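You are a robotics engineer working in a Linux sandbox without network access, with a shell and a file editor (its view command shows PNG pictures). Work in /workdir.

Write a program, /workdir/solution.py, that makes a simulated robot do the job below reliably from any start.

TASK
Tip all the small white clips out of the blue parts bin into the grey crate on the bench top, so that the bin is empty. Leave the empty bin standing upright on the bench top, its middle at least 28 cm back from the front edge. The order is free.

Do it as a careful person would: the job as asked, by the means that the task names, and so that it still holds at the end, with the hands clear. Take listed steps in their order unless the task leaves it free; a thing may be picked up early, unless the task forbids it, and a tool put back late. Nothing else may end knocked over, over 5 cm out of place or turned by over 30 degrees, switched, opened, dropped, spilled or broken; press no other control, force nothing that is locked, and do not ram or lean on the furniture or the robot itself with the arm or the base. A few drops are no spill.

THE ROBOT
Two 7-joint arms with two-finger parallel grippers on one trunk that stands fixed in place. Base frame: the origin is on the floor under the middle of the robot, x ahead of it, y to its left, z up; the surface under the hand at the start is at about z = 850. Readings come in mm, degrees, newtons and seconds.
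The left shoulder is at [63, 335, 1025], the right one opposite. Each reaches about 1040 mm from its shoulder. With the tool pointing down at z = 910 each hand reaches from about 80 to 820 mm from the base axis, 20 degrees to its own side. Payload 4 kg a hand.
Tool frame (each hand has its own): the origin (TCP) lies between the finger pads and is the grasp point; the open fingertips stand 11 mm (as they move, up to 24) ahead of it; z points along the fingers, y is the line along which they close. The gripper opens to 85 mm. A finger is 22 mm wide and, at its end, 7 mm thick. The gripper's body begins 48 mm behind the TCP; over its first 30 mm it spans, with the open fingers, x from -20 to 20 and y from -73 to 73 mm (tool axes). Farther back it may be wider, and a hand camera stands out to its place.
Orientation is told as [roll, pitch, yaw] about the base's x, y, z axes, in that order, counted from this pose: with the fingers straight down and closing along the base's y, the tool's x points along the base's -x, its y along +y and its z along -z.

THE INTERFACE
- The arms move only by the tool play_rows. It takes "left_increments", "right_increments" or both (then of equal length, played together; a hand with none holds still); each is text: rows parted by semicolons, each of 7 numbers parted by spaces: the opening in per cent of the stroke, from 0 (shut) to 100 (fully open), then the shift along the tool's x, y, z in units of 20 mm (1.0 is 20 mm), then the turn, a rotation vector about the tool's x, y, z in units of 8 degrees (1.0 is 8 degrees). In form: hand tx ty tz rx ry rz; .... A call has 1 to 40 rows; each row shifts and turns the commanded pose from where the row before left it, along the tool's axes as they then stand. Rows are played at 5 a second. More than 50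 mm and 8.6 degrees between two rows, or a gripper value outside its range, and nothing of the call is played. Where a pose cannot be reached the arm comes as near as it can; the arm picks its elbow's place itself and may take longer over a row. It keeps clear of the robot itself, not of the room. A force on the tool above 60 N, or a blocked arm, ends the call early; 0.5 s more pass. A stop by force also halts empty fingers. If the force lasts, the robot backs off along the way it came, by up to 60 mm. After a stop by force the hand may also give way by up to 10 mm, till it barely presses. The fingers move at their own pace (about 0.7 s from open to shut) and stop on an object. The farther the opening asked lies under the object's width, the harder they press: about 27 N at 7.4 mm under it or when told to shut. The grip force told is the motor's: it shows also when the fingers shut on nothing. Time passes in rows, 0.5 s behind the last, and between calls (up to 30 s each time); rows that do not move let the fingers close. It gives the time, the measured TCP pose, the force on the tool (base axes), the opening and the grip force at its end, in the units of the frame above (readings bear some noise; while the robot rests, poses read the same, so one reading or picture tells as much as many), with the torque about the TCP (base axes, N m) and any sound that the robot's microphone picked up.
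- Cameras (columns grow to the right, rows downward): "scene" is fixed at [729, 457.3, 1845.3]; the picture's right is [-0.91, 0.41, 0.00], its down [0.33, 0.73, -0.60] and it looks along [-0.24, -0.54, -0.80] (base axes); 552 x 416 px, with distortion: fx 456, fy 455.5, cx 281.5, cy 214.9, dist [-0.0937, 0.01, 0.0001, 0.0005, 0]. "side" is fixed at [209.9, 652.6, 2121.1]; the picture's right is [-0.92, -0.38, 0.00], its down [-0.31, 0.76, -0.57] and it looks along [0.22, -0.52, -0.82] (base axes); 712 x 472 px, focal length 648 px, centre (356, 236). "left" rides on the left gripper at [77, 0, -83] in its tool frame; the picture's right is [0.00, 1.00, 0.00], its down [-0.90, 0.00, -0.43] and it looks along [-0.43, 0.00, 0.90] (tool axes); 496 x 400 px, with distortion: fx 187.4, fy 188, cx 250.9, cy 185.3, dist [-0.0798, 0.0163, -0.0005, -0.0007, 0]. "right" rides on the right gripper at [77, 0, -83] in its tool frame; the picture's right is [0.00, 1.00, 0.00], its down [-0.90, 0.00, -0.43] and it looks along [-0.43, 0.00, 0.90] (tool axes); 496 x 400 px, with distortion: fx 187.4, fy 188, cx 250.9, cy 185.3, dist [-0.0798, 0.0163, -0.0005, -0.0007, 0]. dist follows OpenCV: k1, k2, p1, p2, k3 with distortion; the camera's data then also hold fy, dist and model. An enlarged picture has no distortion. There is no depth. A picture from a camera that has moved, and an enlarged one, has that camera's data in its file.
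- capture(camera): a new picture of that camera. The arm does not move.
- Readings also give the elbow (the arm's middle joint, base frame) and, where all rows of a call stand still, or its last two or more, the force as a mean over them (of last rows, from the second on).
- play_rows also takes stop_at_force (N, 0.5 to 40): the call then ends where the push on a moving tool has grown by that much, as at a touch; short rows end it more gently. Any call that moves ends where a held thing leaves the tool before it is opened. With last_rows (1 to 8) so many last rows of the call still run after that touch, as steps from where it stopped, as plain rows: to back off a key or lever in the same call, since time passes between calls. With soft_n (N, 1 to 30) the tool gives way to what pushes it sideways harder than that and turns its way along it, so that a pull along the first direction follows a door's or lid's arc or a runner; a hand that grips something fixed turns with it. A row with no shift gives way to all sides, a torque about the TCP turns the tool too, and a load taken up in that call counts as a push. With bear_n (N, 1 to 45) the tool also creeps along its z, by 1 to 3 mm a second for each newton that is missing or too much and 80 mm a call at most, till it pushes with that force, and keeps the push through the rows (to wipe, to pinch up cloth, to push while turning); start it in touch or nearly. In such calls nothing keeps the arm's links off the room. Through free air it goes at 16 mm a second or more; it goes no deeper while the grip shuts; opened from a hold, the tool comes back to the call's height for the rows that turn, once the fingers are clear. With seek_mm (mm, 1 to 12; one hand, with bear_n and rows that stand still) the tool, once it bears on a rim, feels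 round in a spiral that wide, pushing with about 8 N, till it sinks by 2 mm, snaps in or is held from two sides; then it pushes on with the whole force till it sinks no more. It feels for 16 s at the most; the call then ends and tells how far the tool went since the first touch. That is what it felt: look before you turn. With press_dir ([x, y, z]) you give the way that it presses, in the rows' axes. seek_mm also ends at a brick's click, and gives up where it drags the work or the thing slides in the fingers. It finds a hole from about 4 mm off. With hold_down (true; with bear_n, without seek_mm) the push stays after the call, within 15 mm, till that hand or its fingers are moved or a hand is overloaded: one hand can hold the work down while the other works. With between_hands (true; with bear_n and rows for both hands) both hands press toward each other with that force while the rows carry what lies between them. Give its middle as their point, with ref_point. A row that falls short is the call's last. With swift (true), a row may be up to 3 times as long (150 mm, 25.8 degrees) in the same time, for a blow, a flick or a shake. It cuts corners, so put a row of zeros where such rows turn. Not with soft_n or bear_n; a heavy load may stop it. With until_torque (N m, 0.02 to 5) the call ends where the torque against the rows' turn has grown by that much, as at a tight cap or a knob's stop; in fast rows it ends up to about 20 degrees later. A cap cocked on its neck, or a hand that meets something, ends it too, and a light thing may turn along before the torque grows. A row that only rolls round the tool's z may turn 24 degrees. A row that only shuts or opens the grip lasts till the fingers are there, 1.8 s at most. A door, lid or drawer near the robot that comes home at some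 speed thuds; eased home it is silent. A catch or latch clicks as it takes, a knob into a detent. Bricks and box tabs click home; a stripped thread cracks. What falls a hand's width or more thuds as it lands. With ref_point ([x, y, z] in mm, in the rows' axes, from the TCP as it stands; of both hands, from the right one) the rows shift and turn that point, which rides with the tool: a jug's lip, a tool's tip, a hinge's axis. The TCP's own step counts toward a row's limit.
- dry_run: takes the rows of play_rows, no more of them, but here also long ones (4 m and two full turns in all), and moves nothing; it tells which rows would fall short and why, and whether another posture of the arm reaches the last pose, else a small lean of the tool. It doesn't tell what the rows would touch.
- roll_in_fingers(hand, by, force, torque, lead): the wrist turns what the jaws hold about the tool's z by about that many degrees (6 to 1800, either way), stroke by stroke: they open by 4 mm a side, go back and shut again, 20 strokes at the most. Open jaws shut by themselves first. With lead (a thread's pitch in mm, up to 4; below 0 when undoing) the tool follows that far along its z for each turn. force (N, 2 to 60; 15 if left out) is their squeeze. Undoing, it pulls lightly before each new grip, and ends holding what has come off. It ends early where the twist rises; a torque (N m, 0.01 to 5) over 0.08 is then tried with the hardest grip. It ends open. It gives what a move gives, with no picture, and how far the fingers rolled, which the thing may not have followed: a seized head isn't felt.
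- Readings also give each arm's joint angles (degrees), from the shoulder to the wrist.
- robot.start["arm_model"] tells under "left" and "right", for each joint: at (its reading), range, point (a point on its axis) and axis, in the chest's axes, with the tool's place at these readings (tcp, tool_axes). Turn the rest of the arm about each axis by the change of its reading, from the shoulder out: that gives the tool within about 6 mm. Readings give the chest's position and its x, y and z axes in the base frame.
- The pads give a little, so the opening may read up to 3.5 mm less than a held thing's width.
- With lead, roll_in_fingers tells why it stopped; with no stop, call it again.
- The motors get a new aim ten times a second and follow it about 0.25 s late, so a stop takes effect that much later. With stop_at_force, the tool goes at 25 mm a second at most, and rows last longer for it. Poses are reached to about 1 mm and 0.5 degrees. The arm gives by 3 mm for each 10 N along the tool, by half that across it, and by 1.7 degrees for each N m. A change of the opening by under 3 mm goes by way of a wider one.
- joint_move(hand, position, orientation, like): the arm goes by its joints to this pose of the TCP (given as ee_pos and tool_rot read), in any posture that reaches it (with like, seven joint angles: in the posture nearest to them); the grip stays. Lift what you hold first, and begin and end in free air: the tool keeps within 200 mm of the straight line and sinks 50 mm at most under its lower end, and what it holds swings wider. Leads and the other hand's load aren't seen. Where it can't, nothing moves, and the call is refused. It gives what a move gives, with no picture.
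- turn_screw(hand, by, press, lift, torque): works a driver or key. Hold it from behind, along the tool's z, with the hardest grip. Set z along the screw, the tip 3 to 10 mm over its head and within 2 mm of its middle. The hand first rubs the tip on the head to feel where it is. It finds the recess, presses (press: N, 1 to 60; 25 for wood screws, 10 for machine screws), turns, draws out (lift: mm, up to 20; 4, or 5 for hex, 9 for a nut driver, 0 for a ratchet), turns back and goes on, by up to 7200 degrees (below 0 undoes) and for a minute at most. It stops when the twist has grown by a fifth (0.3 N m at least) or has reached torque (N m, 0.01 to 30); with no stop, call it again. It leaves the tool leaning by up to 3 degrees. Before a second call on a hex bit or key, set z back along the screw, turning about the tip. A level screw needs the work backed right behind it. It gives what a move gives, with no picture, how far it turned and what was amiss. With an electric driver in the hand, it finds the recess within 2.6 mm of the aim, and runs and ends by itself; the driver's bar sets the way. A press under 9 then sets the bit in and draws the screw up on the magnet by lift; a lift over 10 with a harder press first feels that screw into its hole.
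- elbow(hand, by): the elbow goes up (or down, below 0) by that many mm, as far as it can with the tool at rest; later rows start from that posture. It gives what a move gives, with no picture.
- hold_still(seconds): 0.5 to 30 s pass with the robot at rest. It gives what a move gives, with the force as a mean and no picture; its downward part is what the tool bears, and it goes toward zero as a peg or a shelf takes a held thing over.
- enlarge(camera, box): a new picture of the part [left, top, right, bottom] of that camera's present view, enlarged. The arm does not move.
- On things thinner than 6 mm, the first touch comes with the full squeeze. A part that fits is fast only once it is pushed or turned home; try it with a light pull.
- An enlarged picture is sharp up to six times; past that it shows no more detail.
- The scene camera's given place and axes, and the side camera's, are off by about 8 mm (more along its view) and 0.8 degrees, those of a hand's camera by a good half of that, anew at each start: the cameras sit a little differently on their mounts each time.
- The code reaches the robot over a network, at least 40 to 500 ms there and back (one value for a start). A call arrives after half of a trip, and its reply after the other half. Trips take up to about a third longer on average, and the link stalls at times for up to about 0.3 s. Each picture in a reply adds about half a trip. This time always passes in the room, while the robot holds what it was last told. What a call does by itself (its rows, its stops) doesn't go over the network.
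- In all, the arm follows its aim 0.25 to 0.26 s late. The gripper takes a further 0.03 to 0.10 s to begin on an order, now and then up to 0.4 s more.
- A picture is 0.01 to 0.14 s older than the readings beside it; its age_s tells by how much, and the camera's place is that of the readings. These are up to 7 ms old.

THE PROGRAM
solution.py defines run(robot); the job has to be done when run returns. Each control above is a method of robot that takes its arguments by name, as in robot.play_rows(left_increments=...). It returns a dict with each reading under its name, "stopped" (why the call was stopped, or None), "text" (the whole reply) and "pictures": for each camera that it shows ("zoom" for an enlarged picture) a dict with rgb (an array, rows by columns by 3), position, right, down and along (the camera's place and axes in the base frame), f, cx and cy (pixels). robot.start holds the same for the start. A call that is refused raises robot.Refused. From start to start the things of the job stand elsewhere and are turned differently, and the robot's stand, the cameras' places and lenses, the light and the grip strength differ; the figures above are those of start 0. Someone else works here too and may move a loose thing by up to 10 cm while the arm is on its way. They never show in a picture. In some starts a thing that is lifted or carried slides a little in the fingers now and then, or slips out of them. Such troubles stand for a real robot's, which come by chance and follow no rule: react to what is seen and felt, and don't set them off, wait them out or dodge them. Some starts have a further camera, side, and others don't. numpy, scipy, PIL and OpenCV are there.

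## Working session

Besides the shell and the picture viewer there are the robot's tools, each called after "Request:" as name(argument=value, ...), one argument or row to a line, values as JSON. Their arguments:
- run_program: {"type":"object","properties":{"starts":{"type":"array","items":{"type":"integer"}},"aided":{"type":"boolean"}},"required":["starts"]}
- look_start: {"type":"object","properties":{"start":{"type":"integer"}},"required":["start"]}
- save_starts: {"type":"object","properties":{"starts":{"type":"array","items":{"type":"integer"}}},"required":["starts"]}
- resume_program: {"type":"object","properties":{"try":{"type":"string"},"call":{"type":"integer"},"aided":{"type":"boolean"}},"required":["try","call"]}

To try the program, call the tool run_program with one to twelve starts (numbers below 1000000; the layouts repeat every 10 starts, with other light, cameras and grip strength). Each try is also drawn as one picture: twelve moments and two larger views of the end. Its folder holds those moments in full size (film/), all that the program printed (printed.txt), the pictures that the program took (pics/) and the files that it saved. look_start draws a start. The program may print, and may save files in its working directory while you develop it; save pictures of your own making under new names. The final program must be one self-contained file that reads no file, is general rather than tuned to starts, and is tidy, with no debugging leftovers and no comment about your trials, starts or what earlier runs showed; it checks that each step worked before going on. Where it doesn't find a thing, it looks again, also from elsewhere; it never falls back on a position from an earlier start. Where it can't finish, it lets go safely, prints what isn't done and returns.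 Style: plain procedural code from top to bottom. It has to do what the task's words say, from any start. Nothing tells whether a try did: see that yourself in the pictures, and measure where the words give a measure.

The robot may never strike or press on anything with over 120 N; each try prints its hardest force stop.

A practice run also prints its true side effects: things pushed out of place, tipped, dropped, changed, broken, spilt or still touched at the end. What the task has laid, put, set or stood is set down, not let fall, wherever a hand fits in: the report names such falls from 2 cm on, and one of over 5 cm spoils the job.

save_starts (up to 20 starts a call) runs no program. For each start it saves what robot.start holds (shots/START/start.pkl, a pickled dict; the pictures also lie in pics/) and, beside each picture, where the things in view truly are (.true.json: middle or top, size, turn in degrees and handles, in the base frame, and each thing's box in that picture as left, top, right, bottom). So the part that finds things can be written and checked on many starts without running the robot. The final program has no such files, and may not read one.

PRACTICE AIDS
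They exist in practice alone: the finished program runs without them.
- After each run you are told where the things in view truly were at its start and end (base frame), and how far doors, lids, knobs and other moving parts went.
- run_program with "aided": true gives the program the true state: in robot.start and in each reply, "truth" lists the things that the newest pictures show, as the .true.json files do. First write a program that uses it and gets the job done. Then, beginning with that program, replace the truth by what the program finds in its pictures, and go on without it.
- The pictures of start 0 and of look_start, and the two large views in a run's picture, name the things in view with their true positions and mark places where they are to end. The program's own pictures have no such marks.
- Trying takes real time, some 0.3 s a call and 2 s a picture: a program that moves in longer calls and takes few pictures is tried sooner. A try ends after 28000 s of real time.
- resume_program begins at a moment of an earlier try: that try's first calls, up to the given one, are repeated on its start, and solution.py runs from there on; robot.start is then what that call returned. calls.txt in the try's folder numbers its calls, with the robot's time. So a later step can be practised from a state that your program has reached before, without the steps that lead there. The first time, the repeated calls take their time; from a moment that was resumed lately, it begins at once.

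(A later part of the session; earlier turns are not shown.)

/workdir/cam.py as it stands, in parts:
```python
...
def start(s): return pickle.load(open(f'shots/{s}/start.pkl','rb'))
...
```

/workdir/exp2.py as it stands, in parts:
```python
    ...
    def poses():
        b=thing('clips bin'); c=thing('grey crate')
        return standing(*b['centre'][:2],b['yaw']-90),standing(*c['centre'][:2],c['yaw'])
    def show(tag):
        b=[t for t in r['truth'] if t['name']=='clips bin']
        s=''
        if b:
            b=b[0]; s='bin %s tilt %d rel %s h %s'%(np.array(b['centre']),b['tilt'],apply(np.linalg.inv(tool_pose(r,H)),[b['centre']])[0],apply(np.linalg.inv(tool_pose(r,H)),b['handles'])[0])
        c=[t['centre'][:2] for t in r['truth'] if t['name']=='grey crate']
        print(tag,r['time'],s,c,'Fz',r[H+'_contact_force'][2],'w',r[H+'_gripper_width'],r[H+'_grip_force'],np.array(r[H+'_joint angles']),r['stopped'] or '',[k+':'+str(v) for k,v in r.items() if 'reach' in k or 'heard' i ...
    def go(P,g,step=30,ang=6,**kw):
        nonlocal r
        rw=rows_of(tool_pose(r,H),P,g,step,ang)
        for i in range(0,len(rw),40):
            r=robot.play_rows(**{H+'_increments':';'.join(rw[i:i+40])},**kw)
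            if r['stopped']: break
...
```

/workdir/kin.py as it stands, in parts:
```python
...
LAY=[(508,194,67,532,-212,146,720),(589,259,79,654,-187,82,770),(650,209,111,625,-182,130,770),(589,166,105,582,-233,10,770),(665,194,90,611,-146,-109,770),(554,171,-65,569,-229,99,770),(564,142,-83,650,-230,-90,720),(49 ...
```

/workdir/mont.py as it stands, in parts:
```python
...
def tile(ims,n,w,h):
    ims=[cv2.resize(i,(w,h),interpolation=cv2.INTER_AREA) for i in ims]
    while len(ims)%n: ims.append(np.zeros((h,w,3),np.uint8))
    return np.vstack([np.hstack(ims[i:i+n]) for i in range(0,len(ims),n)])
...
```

Create /workdir/main.py:
```python
"""Tip the clips out of the blue parts bin into the grey crate, then stand the bin well back on the bench.

One hand carries the bin by a wall; the other stands aside and watches with its camera.
Poses are 4 x 4 matrices in the base frame, in mm and degrees. The bin's frame lies in the middle of its
underside with x toward its low wall, the bench's frame on its front edge with x pointing back.
A grip is the pose of the tool in the bin's frame.
"""
import itertools

import cv2
import numpy as np
from numpy.linalg import inv, norm
from scipy import ndimage
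from scipy.spatial.transform import Rotation

BENCH_Z = 850.0
BENCH_DEPTH = 780.0
SHELF_DEPTH, SHELF_HEIGHT = 510.0, 420.0    # the lower front edge of the shelf, in the bench's frame
BIN = np.array([235.0, 150.0, 125.0])
LOW_WALL = 65.0
CRATE = np.array([400.0, 300.0, 120.0])

AIMED_DEPTH = 340.0         # the bin's middle is set down at least this far from the front edge
ACCEPTED_DEPTH = 300.0      # the 280 mm asked for, with room for the error of measuring
CARRY_HEIGHT = 150.0        # of the bin's underside, clear of the crate's rim
HOVER = 160.0               # how far behind its grip the tool stands to look into the bin
TILTS = np.arange(0.0, 126.0, 5.0)
BRINK = 13                  # up to this one of the tilts the clips stay in the bin
SHUT, AJAR, OPEN = 0, 55, 100
ROUNDS = 8

HANDS = ("left", "right")
SIDE = {"left": 1, "right": -1}
UP = np.array([0.0, 0.0, 1.0])
DOWN = np.diag([-1.0, 1.0, -1.0])
# Spheres (x, y, z, radius) that cover the gripper and its camera, and the wrist, in the tool's frame.
GRIPPER = np.array([(0, 0, 0, 22), (0, 35, -45, 25), (0, -35, -45, 25), (0, 0, -85, 48), (82, 0, -95, 30),
                    (-45, 0, -95, 30), (0, 0, -135, 48)], float)
WRIST = np.array([(65, 0, -185, 45), (0, 0, -190, 48), (0, 0, -250, 48), (0, 0, -310, 55)], float)


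# Poses

def turn(axis, degrees):
    return Rotation.from_rotvec(np.multiply.outer(degrees, axis), degrees=True).as_matrix()


def frame(axes, place):
    pose = np.zeros(np.shape(axes)[:-2] + (4, 4))
    pose[..., :3, :3], pose[..., :3, 3], pose[..., 3, 3] = axes, place, 1
    return pose


def standing(x, y, yaw, z=BENCH_Z):
    return frame(turn(UP, yaw), [x, y, z])


def pointing(place, yaw, pitch):
    """The tool at this place, its fingers raised by pitch from straight down toward the heading yaw."""
    return frame(turn(UP, yaw) @ turn([0, -1, 0], pitch) @ DOWN, place)


def raised(pose, height):
    return standing(0, 0, 0, height) @ pose


def backed(tool, distance):
    return tool @ standing(0, 0, 0, -distance)


def apply(pose, points):
    return np.asarray(points) @ np.swapaxes(pose[..., :3, :3], -1, -2) + pose[..., None, :3, 3]


def heading(vector):
    return np.degrees(np.arctan2(vector[1], vector[0]))


def apart(a, b):
    """How far two poses differ, in mm, a degree counting as 3 mm."""
    angle = Rotation.from_matrix(np.swapaxes(a[..., :3, :3], -1, -2) @ b[..., :3, :3]).magnitude()
    return norm(a[..., :3, 3] - b[..., :3, 3], axis=-1) + 3 * np.degrees(angle)


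def depth_of(pose, bench):
    return (inv(bench) @ pose)[..., 0, 3]


def tool_pose(reply, hand):
    axes = Rotation.from_euler("xyz", reply[hand + "_tool_rot"], degrees=True).as_matrix() @ DOWN
    return frame(axes, reply[hand + "_ee_pos"])


def bin_faces():
    l, w, h = BIN / [2, 2, 1]
    sides = [[(-l, y, 0), (l, y, 0), (l, y, h), (-l, y, h)] for y in (-w, w)]
    ends = [[(x, -w, 0), (x, w, 0), (x, w, top), (x, -w, top)] for x, top in ((-l, h), (l, LOW_WALL))]
    return np.array(sides + ends + [[(-l, -w, 0), (l, -w, 0), (l, w, 0), (-l, w, 0)]])


FACES = bin_faces()
EDGES = np.unique(np.linspace(FACES, np.roll(FACES, 1, 1), 7).reshape(-1, 3).round(), axis=0)


# The arms, for many postures at a time

def arm_of(start, hand):
    model, chest = start["arm_model"][hand], frame(np.transpose(start["chest axes"]), start["chest position"])
    axes = np.array(model["axis"]) @ chest[:3, :3].T
    tool = chest @ frame(np.transpose(model["tool_axes"]), model["tcp"])
    return dict(hand=hand, at=np.array(model["at"]), range=np.array(model["range"]).T, tool=tool,
                points=apply(chest, model["point"]), axes=axes / norm(axes, axis=1, keepdims=True))


def forward(arm, postures):
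    """The tool's poses, and a point on each joint's axis and that axis."""
    moved, points, axes = np.tile(np.eye(4), (len(postures), 1, 1)), [], []
    for point, axis, angles in zip(arm["points"], arm["axes"], (postures - arm["at"]).T):
        points.append(apply(moved, [point])[:, 0])
        axes.append(moved[:, :3, :3] @ axis)
        joint = turn(axis, angles)
        moved = moved @ frame(joint, point - joint @ point)
    return moved @ arm["tool"], np.stack(points, 1), np.stack(axes, 1)


def solve(arm, postures, tools, steps):
    """Move the postures toward the tool poses by damped least squares, easing them off the joints' ends."""
    low, high = arm["range"]
    for _ in range(steps):
        now, points, axes = forward(arm, postures)
        twist = Rotation.from_matrix(tools[:, :3, :3] @ now[:, :3, :3].swapaxes(1, 2)).as_rotvec()
        error = np.hstack([(tools - now)[:, :3, 3] / 300, twist])[..., None]
        rates = np.concatenate([np.cross(axes, now[:, None, :3, 3] - points) / 300, axes], 2)
        jacobian = rates.swapaxes(1, 2)
        ease = 0.05 * np.radians(np.clip(postures, low + 25, high - 25) - postures)[..., None]
        change = rates @ np.linalg.solve(jacobian @ rates + 1e-3 * np.eye(6), error - jacobian @ ease) + ease
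        change = np.degrees(change[..., 0])
        change *= 20 / np.maximum(np.abs(change).max(1, keepdims=True), 20)
        postures = np.clip(postures + change, low, high)
    return postures


def joint_room(arm, postures):
    return np.minimum(postures - arm["range"][0], arm["range"][1] - postures).min(-1)


def level_over(points, radii, crate):
    """The least height at which spheres keep a safe distance from the bench and the crate."""
    beyond = np.abs(apply(inv(crate), points)[..., :2]) - CRATE[:2] / 2
    outside = norm(np.maximum(beyond, 0), axis=-1) + np.minimum(beyond.max(-1), 0)
    gap = np.maximum(np.abs(outside + 11) - 37, 0)
    over_wall = np.where(gap <= radii, CRATE[2] + 26 + np.sqrt(np.maximum(radii ** 2 - gap ** 2, 0)), 0)
    return BENCH_Z + np.maximum(over_wall, 55 + radii)


def shelf_room(points, radii, bench, height=SHELF_HEIGHT):
    local = apply(inv(bench), points)
    return np.hypot(np.maximum(SHELF_DEPTH - local[..., 0], 0), np.maximum(height - local[..., 2], 0)) - radii - 15


def arm_room(arm, postures, bench, crate):
    """The room left between the arm and the furniture. Only the gripper may go under the shelf."""
    tools, joints, _ = forward(arm, postures)
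    forearm = np.linspace(joints[:, 3], joints[:, 5], 5, axis=1)
    points = np.hstack([apply(tools, GRIPPER[:, :3]), apply(tools, WRIST[:, :3]), forearm])
    radii = np.r_[GRIPPER[:, 3], WRIST[:, 3], [55] * 5]
    heights = np.where(np.arange(len(radii)) < len(GRIPPER), SHELF_HEIGHT, 0)
    below = points[..., 2] - level_over(points, radii, crate) + 10
    return np.minimum(below, shelf_room(points, radii, bench, heights)).min(1)


def postures_for(arm, posture, tool, bench, crate):
    """The distinct postures with the tool at this pose that the joints can swing to freely, the easiest first."""
    shapes = [(30, 10, 0), (-20, 35, -55), (55, -45, 65)]
    seeds = np.array([posture] + [(*shape, 75, 0, 90, roll) for shape in shapes for roll in (-120, 0, 120)], float)
    tools = np.tile(tool, (len(seeds), 1, 1))
    reached = solve(arm, seeds, tools, 35)
    reached = reached[apart(forward(arm, reached)[0], tools) < 2]
    effort = np.abs(reached - posture)[:, :6].max(1) / 10 - np.minimum(joint_room(arm, reached), 20)
    kept = []
    for end in reached[effort.argsort()]:
        way = np.linspace(posture, end, 12)[1:]
        high = forward(arm, way)[0][:, 2, 3].min() > BENCH_Z + BIN[2] + 60
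        if high and arm_room(arm, way, bench, crate).min() > 0 and all(np.abs(end - k).max() > 25 for k in kept):
            kept.append(end)
    return kept


def rate_paths(arm, postures, paths, grips, bench, crate):
    """A mark for each path of the tool: high for easy joints, -inf if out of reach or too near something."""
    fine, room, jump = True, 25.0, 0.0
    for tools in paths.swapaxes(0, 1):
        stride = apart(forward(arm, postures)[0], tools)
        before, postures = postures, solve(arm, postures, tools, 4)
        fine &= (apart(forward(arm, postures)[0], tools) < 3) & (arm_room(arm, postures, bench, crate) > 0)
        fine &= shelf_room(apply(tools @ inv(grips), EDGES), 0, bench).min(1) > 0
        room = np.minimum(room, joint_room(arm, postures))
        jump = np.maximum(jump, np.abs(postures - before).max(1) * 50 / np.maximum(stride, 50))
    return np.where(fine & (jump < 20) & (room > 2), room - jump, -np.inf)


# Planning

def grip_on(wall, way, slant):
    """A grip on the middle of the top of the wall that faces this heading, slanted one way along it."""
    outward = turn(UP, wall)[:, 0]
    along = way * np.cross(UP, outward)
    sin, cos = np.sin(np.radians(slant)), np.cos(np.radians(slant))
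    x, z = along * cos + UP * sin, along * sin - UP * cos
    return frame(np.c_[x, np.cross(z, x), z], outward * (BIN / 2 - 1.5) + UP * (BIN[2] - 36 * cos + 20 * sin))


def pour_path(upright, grip, lean, swing, crate):
    """The bin's poses from upright to tipped out, its spout low over the middle of the crate.

    It tips toward its own heading lean while it swings round the vertical, and stays above the rim up to the brink.
    """
    spout = np.array([BIN[0] / 2, 0, LOW_WALL])
    spout += np.sign(lean) * UP.dot([0, 0, 1]) * np.array([0, 50, 0]) if abs(lean) < 60 else [-32, np.sign(lean) * 73, 45]
    axes = turn(UP, swing * np.minimum(TILTS / 100, 1)) @ upright[:3, :3] @ turn(turn(UP, lean)[:, 1], TILTS)
    aim = crate[:3, 3] - 30 * turn(UP, heading(axes[-1] @ UP))[:, 0]
    share = np.minimum(TILTS / 75, 1)[:, None]
    path = frame(axes, ((1 - share) * apply(upright, [spout]) + share * aim) * [1, 1, 0] - axes @ spout)
    hand = np.vstack([GRIPPER, WRIST])
    points = apply(path, np.vstack([EDGES, apply(grip, hand[:, :3])]))
    levels = level_over(points, np.r_[np.zeros(len(EDGES)), hand[:, 3]], crate)
    levels[:BRINK + 1] = np.maximum(levels[:BRINK + 1], BENCH_Z + CARRY_HEIGHT)
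    needed = (levels - points[..., 2]).max(1)
    path[:, 2, 3] += (needed - 3 * np.maximum(np.abs(TILTS - TILTS[:, None]) - 5, 0)).max(1)
    return path


def pours_for(hand, upright, grip, crate):
    """The ways to pour with this grip, away from the hand: the bin's paths and a cost for each."""
    paths, costs = [], []
    for lean in (0, 45, -45, 75, -75):
        if lean * grip[1, 3] > 30 * abs(lean):
            continue
        fingers = upright[:3, :3] @ turn(turn(UP, lean)[:, 1], TILTS[-1]) @ grip[:3, 2]
        for aim in range(-120, 1, 15):
            swing = (SIDE[hand] * aim - heading(fingers) + 180) % 360 - 180
            if abs(swing) <= 150:
                paths.append(pour_path(upright, grip, lean, swing, crate))
                costs.append((apply(paths[-1][-4], EDGES)[:, 2].min() - BENCH_Z) / 10 + abs(lean) / 20)
    return paths, costs


def choose_grip(arm, posture, bin_pose, bench, crate):
    """The grip, and the posture to hover in, from which the arm pours best. None if there is none."""
    options = []
    for wall, way, slant in itertools.product((90, -90, 180), (1, -1), (0, 20, 40)):
        grip = grip_on(wall, way, slant)
        grasp = bin_pose @ grip
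        lead = [backed(grasp, HOVER), backed(grasp, HOVER / 2), grasp, raised(grasp, CARRY_HEIGHT / 2)]
        hovers = postures_for(arm, posture, lead[0], bench, crate)
        if hovers:
            for (path, cost), hover in itertools.product(zip(*pours_for(arm["hand"], bin_pose, grip, crate)), hovers):
                options.append((hover, np.vstack([lead, path @ grip]), grip, cost + slant / 10))
    if not options:
        return None
    hovers, paths, grips, costs = map(np.array, zip(*options))
    marks = rate_paths(arm, hovers, paths, grips, bench, crate) - costs
    return (grips[marks.argmax()], hovers[marks.argmax()]) if np.isfinite(marks.max()) else None


def best_paths(arm, posture, paths, costs, grip, bench, crate):
    """Those of the tool's paths that the arm can follow from this posture, the best first."""
    marks = rate_paths(arm, np.tile(posture, (len(paths), 1)), np.array(paths), grip, bench, crate) - costs
    return [paths[i] for i in np.argsort(-marks) if np.isfinite(marks[i])]


def ways_down(held, grip, views, bench, crate):
    """Paths of the tool that stand the held bin on the bench and leave it, and a cost for each.

    The best places are near, far enough from the edge, and on bench top that was seen to be bare.
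    """
    xs, ys = np.arange(0.0, BENCH_DEPTH, 5.0), np.arange(-900.0, 900.0, 5.0)
    bare = np.any([bare_bench(view, apply(bench, grid(xs, ys, 0))) for view in views], 0)
    footprint = grid(np.linspace(-135, 135, 28), np.linspace(-92, 92, 19), 0).reshape(-1, 3)
    here = inv(bench) @ held
    spots = np.array([standing(x, here[1, 3] + y, heading(here[:, 0]) + yaw, 0)
                      for x in np.arange(AIMED_DEPTH, AIMED_DEPTH + 101, 20)
                      for y in np.arange(-200, 201, 20) for yaw in (0, -25, 25)])
    points = apply(spots, footprint)
    cells = np.moveaxis((points[..., :2] - [xs[0], ys[0]]) / 5, -1, 0)
    cluttered = 1 - ndimage.map_coordinates(bare.astype(float), cells, order=0).mean(1)
    beside_crate = (level_over(apply(bench, points), 0, crate) < BENCH_Z + CRATE[2]).all(1)
    costs = 500 * cluttered + apart(spots, here * [[1], [1], [0], [1]] + np.diag([0, 0, 1, 0])) / 10
    chosen = [i for i in costs.argsort() if beside_crate[i]][:150]
    paths = []
    for spot in bench @ spots[chosen]:
        tool = spot @ grip
        paths.append([raised(tool, CARRY_HEIGHT), raised(tool, 35), tool, backed(tool, HOVER / 2), backed(tool, HOVER)])
    return paths, costs[chosen]


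# Seeing

def view_of(picture):
    """A picture freed of distortion and colour cast: its brightness, its blueness and its projection."""
    lens = np.array([[picture["f"], 0, picture["cx"]], [0, picture.get("fy") or picture["f"], picture["cy"]], [0, 0, 1]])
    dist = np.zeros(5) if picture.get("dist") is None else np.array(picture["dist"], float)
    rgb = cv2.undistort(np.ascontiguousarray(picture["rgb"][..., :3]), lens, dist).astype(np.float32)
    grey = rgb.mean(2)
    pale = (grey > np.percentile(grey, 60)) & (np.ptp(rgb, axis=2) < 0.25 * grey)
    rgb /= np.percentile(rgb[pale], 60, axis=0) if pale.sum() > 500 else 180
    soft = cv2.GaussianBlur(rgb, (0, 0), 0.7)
    blue = (soft[..., 2] - soft[..., 0]) / (soft[..., 2] + soft[..., 0] + 0.08)
    axes, eye = np.array([picture["right"], picture["down"], picture["along"]]), np.array(picture["position"])
    return dict(rgb=rgb, grey=soft.mean(2), blue=blue, eye=eye, rays=lens @ axes)


def grid(xs, ys, z):
    return np.stack(np.broadcast_arrays(xs[:, None], ys, z), -1)


def sample(view, image, points, outside=0.0):
    """The image's values where a grid of points appears in the view."""
    seen = (points - view["eye"]) @ view["rays"].T
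    pixels = np.where(seen[..., 2:] > 1, seen[..., :2] / np.maximum(seen[..., 2:], 1), -9).astype(np.float32)
    return cv2.remap(image, pixels, None, cv2.INTER_LINEAR, borderValue=(outside,) * 3)


def outline(view, faces):
    """The pixels that the faces cover, as a mask, and the part of the picture that it belongs to."""
    polygons = []
    for corners in (faces - view["eye"]) @ view["rays"].T:
        ahead = []
        for a, b in zip(corners, np.roll(corners, -1, 0)):
            if a[2] >= 8:
                ahead.append(a[:2] / a[2])
            if (a[2] >= 8) != (b[2] >= 8):
                ahead.append((a + (b - a) * (8 - a[2]) / (b[2] - a[2]))[:2] / 8)
        if ahead:
            polygons.append(np.array(ahead))
    pixels, size = np.vstack(polygons or [(0, 0)]), np.array(view["grey"].shape[::-1])
    low = np.clip(pixels.min(0) - 2, 0, size - 1).astype(int)
    high = np.clip(pixels.max(0) + 3, low + 1, size).astype(int)
    mask = np.zeros((high - low)[::-1], np.uint8)
    for polygon in polygons:
        cv2.fillConvexPoly(mask, np.round((polygon - low) * 16).astype(np.int32), 1, cv2.LINE_8, 4)
    return mask, (slice(low[1], high[1]), slice(low[0], high[0]))


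def climb(score, start, steps, halvings):
    """Pattern search for the greatest score near the start: that score and where it is."""
    at, moves = np.array(start, float), np.vstack([np.diag(steps), -np.diag(steps)]).astype(float)
    best = score(at)
    for _ in range(halvings):
        for _ in range(15):
            before = at
            for move in [*moves, None]:
                trial = 2 * at - before if move is None else at + move
                value = score(trial)
                if value > best:
                    best, at = value, trial
            if at is before:
                break
        moves /= 2
    return best, at


def find_bench(views):
    """The bench's frame, from the long step between the floor and the pale top. None if it doesn't show."""
    xs, best, bench = np.arange(80.0, 520.0, 2.0), 0.12, None
    for yaw in np.arange(-15, 15.1, 0.5):
        points = apply(standing(0, 0, yaw), grid(xs, np.arange(-450.0, 451.0, 10.0), 0))
        light = np.array([np.minimum(sample(view, view["rgb"][..., 2], points, np.nan), 1) ** 2 for view in views])
        rise = np.clip(np.nan_to_num(light[:, 4:] - light[:, :-4]), -0.5, 0.5).mean((0, 2))
        rise = ndimage.gaussian_filter1d(rise, 1.5)
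        if rise.max() > best:
            best, bench = rise.max(), standing(0, 0, yaw) @ standing(xs[rise.argmax() + 2], 0, 0, 0)
    return bench


def bin_evidence(view, bench):
    """Per pixel: 1 for blue, -1 for other colours, 0 for the black gripper and for blue beyond the bench top."""
    evidence = np.clip((view["blue"] - 0.16) / 0.08, -1, 1)
    black = ndimage.maximum_filter((view["grey"] < 0.3) & (view["blue"] < 0.12), 3)
    rows, columns = np.indices(evidence.shape)
    rays = np.dstack([columns, rows, np.ones_like(rows)]) @ inv(view["rays"]).T
    on_bench = view["eye"] + rays * (BENCH_Z - view["eye"][2]) / np.minimum(rays[..., 2:], -1e-6)
    beyond = apply(inv(bench), on_bench)[..., 0] > BENCH_DEPTH - 25
    return np.where(np.where(evidence < 0, black, beyond), 0, evidence)


def bin_match(views, evidences, pose):
    """The blue pixels that a bin at this pose would cover, less the others."""
    masks = [outline(view, apply(pose, FACES)) for view in views]
    return sum((evidence[part] * mask).sum() for evidence, (mask, part) in zip(evidences, masks))


def bin_agreement(views, evidences, pose):
    """How well the bin's outline and the blue in and around it agree: 1 where they are the same."""
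    both = either = 0
    for view, evidence in zip(views, evidences):
        mask, part = outline(view, apply(pose, FACES))
        drawn = np.zeros(evidence.shape, bool)
        drawn[part] = mask
        blue = ndimage.binary_fill_holes(evidence > 0)
        both += (drawn & blue).sum()
        either += (ndimage.maximum_filter(drawn, 25) & blue | drawn & (evidence < 0)).sum()
    return both / max(either, 500)


def find_bin(views, bench):
    """The pose of the bin, upright on the bench, from its outline. None if that fits nowhere."""
    evidences = [bin_evidence(view, bench) for view in views]
    xs, ys = np.arange(60.0, 700.0, 10.0), np.arange(-650.0, 651.0, 10.0)
    votes = sum(ndimage.uniform_filter(sample(view, evidence, apply(bench, grid(xs, ys, z))), 13)
                for view, evidence in zip(views, evidences) for z in (10.0, 50.0, 90.0))
    i, j = np.unravel_index(votes.argmax(), votes.shape)
    x, y, _ = apply(bench, [(xs[i], ys[j], 0)])[0]

    def score(place):
        return bin_match(views, evidences, standing(*place))

    rough = sorted((climb(score, (x, y, yaw), (16, 16, 12), 2) for yaw in range(0, 360, 45)), key=lambda fit: -fit[0])
    starts = rough[0][1], rough[1][1], rough[0][1] + [0, 0, 180]
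    pose = standing(*max((climb(score, start, (6, 6, 4), 4) for start in starts), key=lambda fit: fit[0])[1])
    return pose if bin_agreement(views, evidences, pose) > 0.7 else None


def find_crate(views, bench):
    """The crate's pose, from the edges that its rim makes in the plane of the rim. None if they fit nowhere."""
    cell = 3.0
    xs, ys = np.arange(-60.0, 850.0, cell), np.arange(-800.0, 801.0, cell)
    points, edges = apply(bench, grid(xs, ys, CRATE[2])), []
    for view in views:
        plain = ndimage.minimum_filter((np.abs(view["blue"]) < 0.1) & (view["grey"] > 0.2), 3).astype(np.float32)
        dx, dy = np.nan_to_num(np.gradient(sample(view, np.log(view["grey"] + 0.1), points, np.nan)))
        slope = np.hypot(dx, dy) + 1e-6
        weight = sample(view, plain, points) / (slope + 0.03) / slope
        edges.append(np.dstack([weight * (dx * dx - dy * dy), weight * 2 * dx * dy]))
    field = cv2.GaussianBlur(np.mean(edges, 0).astype(np.float32), (0, 0), 1.3)
    a, b = np.round((CRATE[:2] / 2 - 9) / cell).astype(int)
    square = grid(np.arange(-290.0, 291.0), np.arange(-290.0, 291.0), 0)
    best, crate = 0.4, None
    for yaw in np.arange(0, 180, 2.5):
        cells = apply(standing(len(xs) / 2, len(ys) / 2, yaw), square).astype(np.float32)
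        across = cv2.remap(field @ turn(UP, 2 * yaw)[:2, 0], cells[..., 1], cells[..., 0], cv2.INTER_LINEAR)
        ends = np.maximum(cv2.blur(across, (2 * b - 8, 5)), 0) ** 0.5
        sides = np.maximum(cv2.blur(-across, (5, 2 * a - 8)), 0) ** 0.5
        total = (np.roll(ends, a, 0) + np.roll(ends, -a, 0) + np.roll(sides, b, 1) + np.roll(sides, -b, 1)) / 4
        if total.max() > best:
            x, y, _ = cells.reshape(-1, 3)[total.argmax()] * cell + [xs[0], ys[0], 0]
            best, crate = total.max(), bench @ standing(x, y, yaw, 0)
    return crate


def find_grip(view, tool, grip, bench):
    """The grip as it now is: the held wall may have slid and turned between the pads."""
    evidences = [bin_evidence(view, bench)]

    def slid(by):
        return frame(turn([0, 1, 0], by[3]), by[:3]) @ inv(grip)

    def score(by):
        return bin_match([view], evidences, tool @ slid(by))

    by = climb(score, np.zeros(4), (8, 8, 8, 4), 4)[1]
    return inv(slid(by * [1, 0, 1, 1])) if bin_agreement([view], evidences, tool @ slid(by)) > 0.6 else grip


def shows_clips(view, bin_pose):
    """Whether anything pale lies on the bin's floor."""
    floor = grid(np.arange(-104.0, 104.0, 2.0), np.arange(-62.0, 63.0, 2.0), 10.0)
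    pale = ((view["blue"] < 0.15) & (view["grey"] > 0.3)).astype(np.float32)
    return ndimage.uniform_filter(sample(view, pale, apply(bin_pose, floor)), 5).max() > 0.5


def bare_bench(view, points):
    """Which points of a grid on the bench look pale, colourless and even."""
    grey = view["grey"]
    even = ndimage.morphological_gradient(grey, 3) < 0.12 * grey
    colour = np.ptp(cv2.blur(view["rgb"], (3, 3)), axis=2) < 0.2 * grey
    return sample(view, (even & colour & (grey > 0.55)).astype(np.float32), points) > 0.5


# Moving

def readings(robot):
    return robot.hold_still(seconds=0.5)


def posture_of(robot, arm):
    return np.array(readings(robot)[arm["hand"] + "_joint angles"])


def rows_through(at, poses, opening, step, angle):
    rows = []
    for pose in poses:
        shift, twist = (pose - at)[:3, 3], Rotation.from_matrix(at[:3, :3].T @ pose[:3, :3]).as_rotvec(degrees=True)
        count = int(max(norm(shift) / step, norm(twist) / angle)) + 1
        for axes in at[:3, :3] @ turn(twist, np.arange(count) / count):
            rows.append(" ".join(f"{n:.4f}" for n in (opening, *shift @ axes / count / 20, *twist / count / 8)))
        at = pose
    return rows


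def play(robot, hand, poses, opening, step=25.0, angle=5.5, **options):
    """Lead the tool through the poses. Gives the last reply, and whether the tool arrived."""
    rows = rows_through(tool_pose(readings(robot), hand), poses, opening, step, angle)
    for first in range(0, len(rows), 40):
        reply = robot.play_rows(**{hand + "_increments": ";".join(rows[first:first + 40])}, **options)
        if reply["stopped"]:
            break
    return reply, not reply["stopped"] and apart(tool_pose(reply, hand), poses[-1]) < 15


def holds(reply, hand):
    return 1.3 < reply[hand + "_gripper_width"] < 10


def carry(robot, hand, poses, **pace):
    """Lead the shut hand through the poses. True if it arrived, still holding the bin."""
    reply, arrived = play(robot, hand, poses, SHUT, **pace)
    return arrived and holds(reply, hand)


def in_reach(robot, hand, poses):
    rows = rows_through(tool_pose(readings(robot), hand), poses, SHUT, np.inf, np.inf)
    return "fall short" not in robot.dry_run(**{hand + "_increments": ";".join(rows)})["text"]


def swing_to(robot, hand, tool, postures):
    """Move by the joints to this pose of the tool, in the first of the postures that the robot accepts."""
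    orientation = Rotation.from_matrix(tool[:3, :3] @ DOWN).as_euler("xyz", degrees=True).tolist()
    for posture in postures:
        try:
            reply = robot.joint_move(hand=hand, position=tool[:3, 3].tolist(), orientation=orientation, like=posture.tolist())
        except robot.Refused:
            continue
        return apart(tool_pose(reply, hand), tool) < 15
    return False


def look(robot, *cameras):
    return [view_of(robot.capture(camera=camera)["pictures"][camera]) for camera in cameras]


# The steps of the job

def find_things(robot, arms, views, bench):
    """The bench, the bin and the crate: in these views, else with the fixed cameras, else from other places."""
    fixed = [camera for camera in robot.start["pictures"] if camera not in HANDS]
    bin_pose = crate = None
    for lookout in (None, None, (380, 330, 1280), (300, 130, 1330), (430, 200, 1240)):
        if lookout:
            for hand, arm in arms.items():
                tool = pointing(np.multiply(lookout, [1, SIDE[hand], 1]), 0, 10)
                swing_to(robot, hand, tool, [arm["at"]])
        views = views or look(robot, *HANDS, *fixed)
        bench = find_bench(views[:2]) if bench is None else bench
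        if bench is not None:
            bin_pose = find_bin(views, bench) if bin_pose is None else bin_pose
            crate = find_crate(views, bench) if crate is None else crate
        if bin_pose is not None and crate is not None:
            return bench, bin_pose, crate
        views = None
    return None


def stand_aside(robot, arm, bench, crate):
    """Put the idle hand beside the crate, out of the way, with the crate and the bin in its view."""
    side = SIDE[arm["hand"]]
    for gap, yaw in ((380, 38), (320, 25), (320, 10)):
        tool = pointing([340, side * max(side * crate[1, 3] + gap, 480), 1270], -side * yaw, 50)
        if swing_to(robot, arm["hand"], tool, postures_for(arm, posture_of(robot, arm), tool, bench, crate)):
            return True
    return False


def pick_up(robot, hand, grasp):
    """Feel down over the wall, shut on it and lift. If a step fails, the open hand backs off."""
    play(robot, hand, [backed(grasp, HOVER / 2)], AJAR)
    if (play(robot, hand, [grasp], AJAR, step=15, stop_at_force=8)[1]
            and carry(robot, hand, [grasp])
            and carry(robot, hand, [raised(grasp, 25)], step=8)
            and carry(robot, hand, [raised(grasp, CARRY_HEIGHT)])):
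        return True
    let_go(robot, hand, backed(grasp, HOVER))
    return False


def let_go(robot, hand, hover):
    """Open the fingers where they are, then draw them off to the hovering pose."""
    play(robot, hand, [tool_pose(readings(robot), hand)], AJAR)
    play(robot, hand, [hover], AJAR)
    play(robot, hand, [hover], OPEN)


def watch_crate(robot, watcher, bench):
    """The crate as the idle hand sees it, else with the help of the fixed cameras."""
    views = look(robot, watcher)
    crate = find_crate(views, bench)
    if crate is None:
        crate = find_crate(views + look(robot, *(c for c in robot.start["pictures"] if c not in HANDS)), bench)
    return crate


def watch_grip(robot, hand, watcher, grip, bench):
    """The grip as the idle hand sees it."""
    return find_grip(look(robot, watcher)[0], tool_pose(readings(robot), hand), grip, bench)


def pour(robot, arm, watcher, grip, bench):
    """Tip the held bin out over the crate and bring it back upright. True if it was tipped all the way."""
    hand, crate = arm["hand"], watch_crate(robot, watcher, bench)
    if crate is None:
        return False
    paths, costs = pours_for(hand, tool_pose(readings(robot), hand) @ inv(grip), grip, crate)
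    paths = best_paths(arm, posture_of(robot, arm), [path @ grip for path in paths], costs, grip, bench, crate)
    path = next((path for path in paths[:8] if in_reach(robot, hand, path)), None)
    if path is None:
        return False
    tipped = False
    if carry(robot, hand, path[:BRINK + 1]):
        now = watch_crate(robot, watcher, bench)
        if now is not None and min(apart(now, crate), apart(now @ standing(0, 0, 180, 0), crate)) < 45:
            tipped = carry(robot, hand, path[BRINK + 1:], angle=3)
    for _ in range(3):
        if not tipped or not shows_clips(look(robot, hand)[0], path[-1] @ inv(grip)):
            break
        tipped = carry(robot, hand, [path[-3], path[-1]] * 3, step=45, angle=8.3)
    reached = apart(path, tool_pose(readings(robot), hand)).argmin()
    play(robot, hand, path[reached::-1], SHUT)
    return tipped


def set_down(robot, arm, grip, views, bench, crate):
    """Level the bin over a free place, lower it till it stands and let go. True if it stood at the bench's height."""
    hand = arm["hand"]
    tool = tool_pose(readings(robot), hand)
    paths, costs = ways_down(tool @ inv(grip), grip, views, bench, crate)
    paths = best_paths(arm, posture_of(robot, arm), paths, costs, grip, bench, crate) if paths else []
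    below = raised(tool, BENCH_Z - (tool @ inv(grip))[2, 3])
    over, near, down, _, hover = paths[0] if paths else (tool, raised(below, 35), below, None, backed(below, HOVER))
    stood = False
    if carry(robot, hand, [over, near]):
        reply, _ = play(robot, hand, [raised(down, -25)], SHUT, step=3, stop_at_force=5)
        stood = reply["stopped"] and abs((tool_pose(reply, hand) - down)[2, 3]) < 15
    let_go(robot, hand, hover)
    return stood


def run(robot):
    arms = {hand: arm_of(robot.start, hand) for hand in HANDS}
    views = [view_of(robot.start["pictures"][hand]) for hand in HANDS]
    found = find_things(robot, arms, views, None)
    if found is None:
        print("Not done: the bench's edge, the bin or the crate was not found. Nothing was touched.")
        return
    bench, bin_pose, crate = found
    hand, watcher = HANDS if bin_pose[1, 3] > crate[1, 3] else HANDS[::-1]
    arm, rest = arms[hand], tool_pose(robot.start, hand)

    poured = empty = False
    for _ in range(ROUNDS):
        if not stand_aside(robot, arms[watcher], bench, crate):
            break
        choice = choose_grip(arm, posture_of(robot, arm), bin_pose, bench, crate)
        if choice is None:
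            print("There is no way to grip the bin and pour from where it stands.")
            break
        grip, posture = choice
        if swing_to(robot, hand, backed(bin_pose @ grip, HOVER), [posture]):
            close = look(robot, hand, watcher)
            seen = find_bin(close, bench)
            if seen is None or apart(seen, bin_pose) > 50:
                print("The bin is no longer where it was.")
            elif not pick_up(robot, hand, seen @ grip):
                print("The bin was missed, or left the fingers.")
            else:
                views += close
                grip = watch_grip(robot, hand, watcher, grip, bench)
                for _ in range(0 if empty else 3):
                    poured = pour(robot, arm, watcher, grip, bench)
                    if poured or not holds(readings(robot), hand):
                        break
                grip = watch_grip(robot, hand, watcher, grip, bench)
                now = watch_crate(robot, watcher, bench)
                crate = crate if now is None else now
                if not set_down(robot, arm, grip, views + look(robot, watcher), bench, crate):
                    print("The bin did not come to stand as planned.")
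                close = look(robot, hand, watcher)
                seen = find_bin(close, bench)
                empty = (empty or poured) and seen is not None and not shows_clips(close[0], seen)

        swing_to(robot, hand, rest, postures_for(arm, posture_of(robot, arm), rest, bench, crate))
        views = look(robot, *HANDS)
        found = find_things(robot, arms, views, bench)
        if found is None:
            print("Not done: the bin is not seen standing upright, or the crate is not seen.")
            return
        bench, bin_pose, crate = found
        if empty and depth_of(bin_pose, bench) >= ACCEPTED_DEPTH:
            print(f"Done: the bin is empty and stands {depth_of(bin_pose, bench):.0f} mm from the front edge.")
            return
    print("Not done:", "the bin is not far enough from the edge." if empty else "the bin is not seen to be empty.")
```

```text
New file created successfully at /workdir/main.py
```

```bash
cd /workdir && cat > t1.py <<'E'
from main import *
import main,cam,time,sys
from kin import LAY
np.set_printoptions(precision=0,suppress=True,linewidth=200)
for s in range(int(sys.argv[1]),int(sys.argv[2])):
    d=cam.start(s); L=LAY[s%10]; t=time.time()
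    V=[view_of(d['pictures'][h]) for h in HANDS]
    bench=find_bench(V); B=find_bin(V,bench); K=find_crate(V,bench); t1=time.time()
    arm=arm_of(d,'left'); ch=choose_grip(arm,arm['at'],B,bench,K); t2=time.time()
    ra=arm_of(d,'right'); tool=pointing([340,-max(-K[1,3]+380,480),1270],38,50); W=postures_for(ra,ra['at'],tool,bench,K)
    print(s,'edge %.0f bin %.0f crate %.0f'%(bench[0,3]-L[6]+470,apart(B,standing(L[0],L[1],L[2]-90)),norm(K[:2,3]-L[3:5])),ch and (ch[0][:3,3],np.round(ch[0][:3,2],2)*100,ch[1]),'watch',W[:1],'%.1f %.1f'%(t1-t,t2-t1))
E
python3 t1.py 0 10
```

```text
0 edge 2 bin 4 crate 9 (array([ 0., 74., 98.]), array([ 34.,  -0., -94.]), array([ 24.,   3.,  24.,  98., -10.,  62.,  26.])) watch [array([  58.,  -45.,   71.,   71.,    2.,   93., -122.])] 1.0 1.8
1 edge -2 bin 14 crate 15 (array([  0., -74.,  98.]), array([ 34.,   0., -94.]), array([-33.,  27., -81.,  88.,  40.,  72., -41.])) watch [array([  56.,  -44.,   70.,   74.,    1.,   91., -123.])] 1.0 2.0
2 edge -0 bin 11 crate 8 (array([-116.,    0.,  110.]), array([ -0., -64., -77.]), array([-67.,  34., -79.,  96.,  -2.,  57.,  65.])) watch [array([  55.,  -44.,   68.,   76.,    0.,   90., -123.])] 0.9 1.4
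3 edge 2 bin 6 crate 4 (array([-116.,    0.,   89.]), array([   0.,    0., -100.]), array([  10.,   23.,  -23.,   70.,    9.,   89., -137.])) watch [array([  62.,  -46.,   75.,   66.,    4.,   96., -121.])] 1.0 1.9
4 edge 2 bin 15 crate 3 (array([-116.,    0.,  110.]), array([ -0., -64., -77.]), array([-42.,  36., -43.,  72., -17.,  82.,  95.])) watch [array([  52.,  -43.,   65.,   81.,   -2.,   87., -125.])] 0.9 1.5
5 edge 4 bin 8 crate 15 (array([-116.,    0.,   98.]), array([  0.,  34., -94.]), array([-11.,  33., -14.,  56., -10.,  84.,  66.])) watch [array([  59.,  -45.,   72.,   70.,    3.,   94., -122.])] 0.9 1.9
6 edge 2 bin 13 crate 12 (array([-116.,    0.,  110.]), array([  0.,  64., -77.]), array([-35.,  55., -70.,  51.,  14.,  83.,  68.])) watch [array([  60.,  -46.,   73.,   69.,    3.,   94., -121.])] 1.1 1.7
7 edge 2 bin 6 crate 9 (array([ 0., 74., 89.]), array([  -0.,    0., -100.]), array([  4.,  19., -26.,  75.,   8.,  87.,  -6.])) watch [array([  50.,  -42.,   63.,   82.,   -2.,   86., -125.])] 1.0 2.5
8 edge 6 bin 16 crate 4 (array([ 0., 74., 89.]), array([  -0.,    0., -100.]), array([  3.,  33., -13.,  53.,   7.,  95.,  22.])) watch [array([  46.,  -40.,   58.,   88.,   -5.,   82., -127.])] 1.0 2.0
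9 edge 4 bin 15 crate 2 (array([  0.,  74., 110.]), array([ 64.,  -0., -77.]), array([ 17.,  11.,   3., 101., -12.,  29.,  17.])) watch [array([  66.,  -47.,   78.,   60.,    5.,  100., -119.])] 1.0 1.7
```

```bash
cd /workdir && python3 - <<'E'
s=open('main.py').read()
s=s.replace('''    spout = np.array([BIN[0] / 2, 0, LOW_WALL])
    spout += np.sign(lean) * UP.dot([0, 0, 1]) * np.array([0, 50, 0]) if abs(lean) < 60 else [-32, np.sign(lean) * 73, 45]
''','''    spout = np.array(SPOUTS[abs(lean)]) * [1, np.sign(lean), 1]
''')
s=s.replace('''BRINK = 13 ''','''SPOUTS = {0: (117, 0, 65), 45: (117, 50, 65), 75: (85, 73, 110)}    # where the clips leave, for each way of tipping
BRINK = 13 ''')
open('main.py','w').write(s)
E
cat > trace.py <<'E'


# ---- development tracer ----
import pickle as _pk
_job = run
_L = dict(log=[], shots=[], truth=None)
def _thing(n):
    return next((t for t in (_L['truth'] or []) if t['name'] == n), None)
def _note(*a):
    _L['log'].append(' '.join(str(x) for x in a))
class _Spy:
    def __init__(s, r): s.r = r; s.start = r.start; s.Refused = r.Refused; _L['truth'] = r.start.get('truth'); _L['last'] = r.start
    def __getattr__(s, name):
        def call(**k):
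            try: rep = getattr(s.r, name)(**k)
            except s.r.Refused as e:
                _note('REFUSED', name, str(e)[:200]); print('REFUSED', name, str(e)[:100]); raise
            if rep.get('truth'): _L['truth'] = rep['truth']
            if 'left_ee_pos' in rep: _L['last'] = rep
            if name in ('capture', 'enlarge'):
                _L['shots'].append(dict(k=k, pics=rep['pictures'], truth=rep.get('truth'), read={a: b for a, b in _L['last'].items() if a not in ('pictures', 'truth', 'arm_model')}, keys=list(rep), stage=_L.get('stage')))
            elif name == 'dry_run': _note('dry', rep['text'][:150])
            elif name != 'hold_still':
                b = _thing('clips bin')
                _note(name, rep['time'], 'tcp', np.array(rep['left_ee_pos']), 'q', np.array(rep['left_joint angles']), 'w', rep['left_gripper_width'], 'Fz', rep['left_contact_force'][2],
                      b and ('bin', b['centre'], b['yaw'], b['tilt'], 'rel', apply(inv(tool_pose(rep, 'left')), [b['centre']] + b['handles']).round().tolist()), rep['stopped'] or '', rep.get('heard') or '', [a for a in rep if 'reach' in a] or '')
            return rep
        return call
def _wrap(name, show):
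    f = globals()[name]
    def g(*a, **k):
        before = _L.get('stage')
        if name in ('pour', 'set_down', 'pick_up', 'watch_grip', 'watch_crate', 'find_things'): _L['stage'] = (before or '') + '/' + name; _note('>', name)
        r = f(*a, **k); _L['stage'] = before; _note('  ', name, show(r, a)); return r
    globals()[name] = g
def _err(n, off):
    def show(r, a):
        t = _thing(n)
        if r is None: print('none:', n)
        if r is None or t is None: return r if r is None else (r[:2, 3], heading(r[:, 0]))
        return 'err', r[:2, 3] - t['centre'][:2], round((heading(r[:, 0]) - t['yaw'] + off + (180 if off else 90)) % (360 if off else 180) - (180 if off else 90), 1)
    return show
_wrap('find_bin', _err('clips bin', 90)); _wrap('find_crate', _err('grey crate', 0))
_wrap('find_grip', lambda r, a: ('rel', apply(inv(r), [(0, 0, 62)]).round().tolist(), 'turn', Rotation.from_matrix((inv(a[2]) @ r)[:3, :3]).as_rotvec(degrees=True).round(1).tolist()))
for _n in ('shows_clips', 'pour', 'set_down', 'pick_up', 'stand_aside'): _wrap(_n, lambda r, a: r)
for _n in ('watch_grip', 'watch_crate', 'find_things'): _wrap(_n, lambda r, a: '')
_wrap('choose_grip', lambda r, a: r and (r[0][:3, 3], r[0][:3, 2] * 100, r[1]))
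def run(robot):
    np.set_printoptions(precision=0, suppress=True, linewidth=250)
    try: _job(_Spy(robot))
    finally:
        open('trace.txt', 'w').write('\n'.join(_L['log']) + '\n'); _pk.dump(dict(shots=_L['shots'], start=robot.start), open('shots.pkl', 'wb'))
E
cat main.py trace.py > solution.py; python3 -c "import solution"
```

```text
(no output)
```

Request:
run_program(
  starts=[0],
  aided=true,
)

```text
start 0: the program ran to its end; ended at 123 s after 64 calls; force stops 0; side effects: none; picture: runs/006_start0/film.png
truly, at the start (base frame, mm): clips bin middle [508.0, 194.0, 912.0], turned 67.0 degrees; grey crate middle [532.0, -212.0, 910.0], turned 146.0 degrees; white trim clip middle [575.0, 98.0, 861.0], turned 36.0 degrees; white trim clip middle [575.0, 134.0, 861.0], turned -147.0 degrees; white trim clip middle [541.0, 113.0, 861.0], turned -49.0 degrees; white trim clip middle [546.0, 152.0, 861.0], turned 60.0 degrees; white trim clip middle [561.0, 117.0, 861.0], turned 177.0 degrees; white trim clip middle [594.0, 174.0, 861.0], turned 165.0 degrees; white trim clip middle [516.0, 140.0, 861.0], turned -168.0 degrees; white trim clip middle [558.0, 176.0, 861.0], turned -125.0 degrees; white trim clip middle [573.0, 153.0, 861.0], turned -46.0 degrees; checking bench top [720.0, 20.0, 850.0], turned -90.0 degrees
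truly, at the end (base frame, mm): clips bin middle [652.0, 81.0, 912.0], turned 67.0 degrees; grey crate middle [532.0, -212.0, 910.0], turned 146.0 degrees; white trim clip middle [433.0, -284.0, 865.0], turned 155.0 degrees; white trim clip middle [502.0, -215.0, 865.0], turned 129.0 degrees; white trim clip middle [610.0, -259.0, 861.0], turned 114.0 degrees; white trim clip middle [576.0, -130.0, 861.0], turned 19.0 degrees; white trim clip middle [458.0, -313.0, 861.0], turned 23.0 degrees; white trim clip middle [429.0, -230.0, 865.0], turned 94.0 degrees; white trim clip middle [446.0, -225.0, 861.0], turned 37.0 degrees; white trim clip middle [392.0, -261.0, 861.0], turned -70.0 degrees; white trim clip middle [600.0, -327.0, 861.0], turned -110.0 degrees; checking bench top [720.0, 20.0, 850.0], turned -90.0 degrees
The bin did not come to stand as planned.
Done: the bin is empty and stands 406 mm from the front edge.
```

```bash
cd /workdir && ls runs/006_start0 && cut -c1-260 runs/006_start0/trace.txt
```

```text
calls.txt
film
film.png
pics
printed.txt
shots.pkl
solution.py
trace.txt
> find_things
   find_bin ('err', array([ 2., -3.]), np.float64(0.0))
   find_crate ('err', array([-7.,  6.]), np.float64(-1.0))
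   find_things 
joint_move 16.4 tcp [ 345.  149. 1231.] q [ 31.   5.  -1.  67.   0. 108. 148.] w 85.2 Fz 1.0 ('bin', [508.0, 194.0, 912.0], 67.0, 0, 'rel', [[-163.0, 45.0, 319.0], [-268.0, 0.0, 316.0]])   
   stand_aside True
   choose_grip (array([ 0., 74., 98.]), array([ 34.,  -0., -94.]), array([ 24.,   3.,  24.,  98., -10.,  62.,  26.]))
joint_move 26.0 tcp [ 489.  280. 1099.] q [ 17.   3.  16.  98. -10.  62.  26.] w 85.2 Fz 0.6 ('bin', [508.0, 194.0, 912.0], 67.0, 0, 'rel', [[-16.0, 71.0, 193.0], [93.0, 71.0, 229.0]])   
   find_bin ('err', array([2., 4.]), np.float64(0.0))
> pick_up
play_rows 29.1 tcp [ 512.  274. 1023.] q [ 16.   9.  16. 105. -13.  48.  29.] w 47.4 Fz 0.8 ('bin', [508.0, 194.0, 912.0], 67.0, 0, 'rel', [[-13.0, 75.0, 113.0], [96.0, 76.0, 149.0]])   
play_rows 34.1 tcp [540. 267. 948.] q [ 13.  18.  13. 109. -19.  36.  35.] w 47.4 Fz -1.2 ('bin', [508.0, 194.0, 912.0], 67.0, 0, 'rel', [[-13.0, 79.0, 34.0], [95.0, 80.0, 70.0]])   
play_rows 36.5 tcp [539. 265. 949.] q [ 12.  18.  12. 109. -20.  37.  36.] w 3.2 Fz 0.9 ('bin', [510.0, 199.0, 913.0], 67.0, 0, 'rel', [[-13.0, 72.0, 34.0], [95.0, 72.0, 71.0]])   
play_rows 39.0 tcp [538. 264. 972.] q [ 15.  16.  14. 107. -16.  40.  32.] w 2.8 Fz -3.1 ('bin', [510.0, 199.0, 933.0], 67.0, 3, 'rel', [[-14.0, 72.0, 36.0], [94.0, 72.0, 73.0]])   
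play_rows 42.0 tcp [ 539.  267. 1099.] q [ 15.  10.  15.  90. -11.  63.  25.] w 2.8 Fz -4.5 ('bin', [511.0, 201.0, 1060.0], 67.0, 2, 'rel', [[-14.0, 72.0, 36.0], [95.0, 72.0, 73.0]])   
   pick_up True
> watch_grip
   find_grip ('rel', [[-15.0, 74.0, 51.0]], 'turn', [-0.0, -0.5, 0.0])
   watch_grip 
> pour
> watch_crate
   find_crate ('err', array([ -1., -17.]), np.float64(-1.0))
   watch_crate 
dry every row is in reach
play_rows 55.1 tcp [ 575.  -95. 1214.] q [70. 40. 15. 48. 51. 82. 13.] w 2.8 Fz -2.6 ('bin', [567.0, -78.0, 1135.0], 10.0, 67, 'rel', [[-13.0, 72.0, 36.0], [95.0, 71.0, 73.0]])   
> watch_crate
   find_crate ('err', array([ -3., -15.]), np.float64(-1.0))
   watch_crate 
play_rows 62.6 tcp [ 448. -210. 1152.] q [ 94.  60.  30.  84. 100.  86. -31.] w 2.9 Fz -2.9 ('bin', [507.0, -167.0, 1116.0], -135.0, 126, 'rel', [[-13.0, 72.0, 34.0], [95.0, 72.0, 72.0]])  thud, thud, thud, thud 
   shows_clips True
play_rows 67.1 tcp [ 450. -208. 1154.] q [ 94.  60.  30.  85. 100.  86. -31.] w 2.9 Fz -3.9 ('bin', [508.0, -165.0, 1119.0], -135.0, 126, 'rel', [[-13.0, 72.0, 35.0], [96.0, 72.0, 71.0]])   
   shows_clips True
play_rows 71.4 tcp [ 451. -209. 1152.] q [ 94.  60.  30.  85. 100.  86. -31.] w 2.9 Fz -4.3 ('bin', [510.0, -165.0, 1117.0], -135.0, 126, 'rel', [[-14.0, 72.0, 35.0], [95.0, 73.0, 71.0]])   
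   shows_clips True
play_rows 75.9 tcp [ 452. -210. 1154.] q [ 94.  60.  29.  84. 100.  86. -30.] w 2.9 Fz -3.0 ('bin', [510.0, -166.0, 1118.0], -134.0, 125, 'rel', [[-13.0, 72.0, 35.0], [95.0, 73.0, 71.0]])   
play_rows 86.8 tcp [ 560.  200. 1158.] q [26. 14.  7. 74.  9. 73. 14.] w 2.9 Fz -3.6 ('bin', [525.0, 151.0, 1103.0], 58.0, 17, 'rel', [[-13.0, 72.0, 36.0], [95.0, 72.0, 74.0]])   
play_rows 88.6 tcp [ 537.  267. 1118.] q [12.  9. 10. 87. -9. 66. 23.] w 2.9 Fz -4.0 ('bin', [509.0, 201.0, 1079.0], 67.0, 2, 'rel', [[-13.0, 72.0, 36.0], [95.0, 72.0, 73.0]])   
   pour True
> watch_grip
   find_grip ('rel', [[-16.0, 74.0, 51.0]], 'turn', [-0.0, -0.0, -0.0])
   watch_grip 
> watch_crate
   find_crate ('err', array([ -1., -17.]), np.float64(-1.0))
   watch_crate 
> set_down
play_rows 98.0 tcp [ 677.  148. 1002.] q [ 20.  34.  10.  71. -10.  56.  14.] w 2.9 Fz -3.3 ('bin', [649.0, 83.0, 963.0], 67.0, 2, 'rel', [[-13.0, 71.0, 36.0], [94.0, 71.0, 73.0]])   
play_rows 103.9 tcp [681. 148. 949.] q [ 19.  37.   8.  76. -12.  49.  15.] w 2.9 Fz -1.6 ('bin', [652.0, 81.0, 913.0], 67.0, 0, 'rel', [[-13.0, 72.0, 35.0], [95.0, 72.0, 72.0]]) stopped in row 21 (left hand): the force on the tool changed by as much as was as
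play_rows 107.5 tcp [681. 148. 950.] q [ 20.  37.   8.  75. -11.  49.  15.] w 46.7 Fz 0.1 ('bin', [652.0, 81.0, 912.0], 67.0, 0, 'rel', [[-14.0, 72.0, 36.0], [96.0, 72.0, 71.0]])   
play_rows 110.9 tcp [ 627.  170. 1114.] q [20. 24.  9. 67. -8. 70. 13.] w 46.7 Fz 0.0 ('bin', [652.0, 81.0, 912.0], 67.0, 0, 'rel', [[-13.0, 73.0, 210.0], [96.0, 72.0, 245.0]])   
play_rows 112.8 tcp [ 631.  168. 1116.] q [19. 25.  9. 65. -8. 71. 12.] w 85.2 Fz -0.5 ('bin', [652.0, 81.0, 912.0], 67.0, 0, 'rel', [[-18.0, 71.0, 210.0], [91.0, 72.0, 246.0]])   
   set_down False
   find_bin ('err', array([0., 4.]), np.float64(1.0))
   shows_clips False
joint_move 122.1 tcp [ 346.  150. 1231.] q [ 26.   5.  -7.  67.   0. 108. 147.] w 85.2 Fz -0.6 ('bin', [652.0, 81.0, 912.0], 67.0, 0, 'rel', [[-306.0, -68.0, 320.0], [-411.0, -113.0, 318.0]])   
> find_things
   find_bin ('err', array([ 6., -6.]), np.float64(1.0))
   find_crate ('err', array([-1., -6.]), np.float64(-1.0))
   find_things 
```

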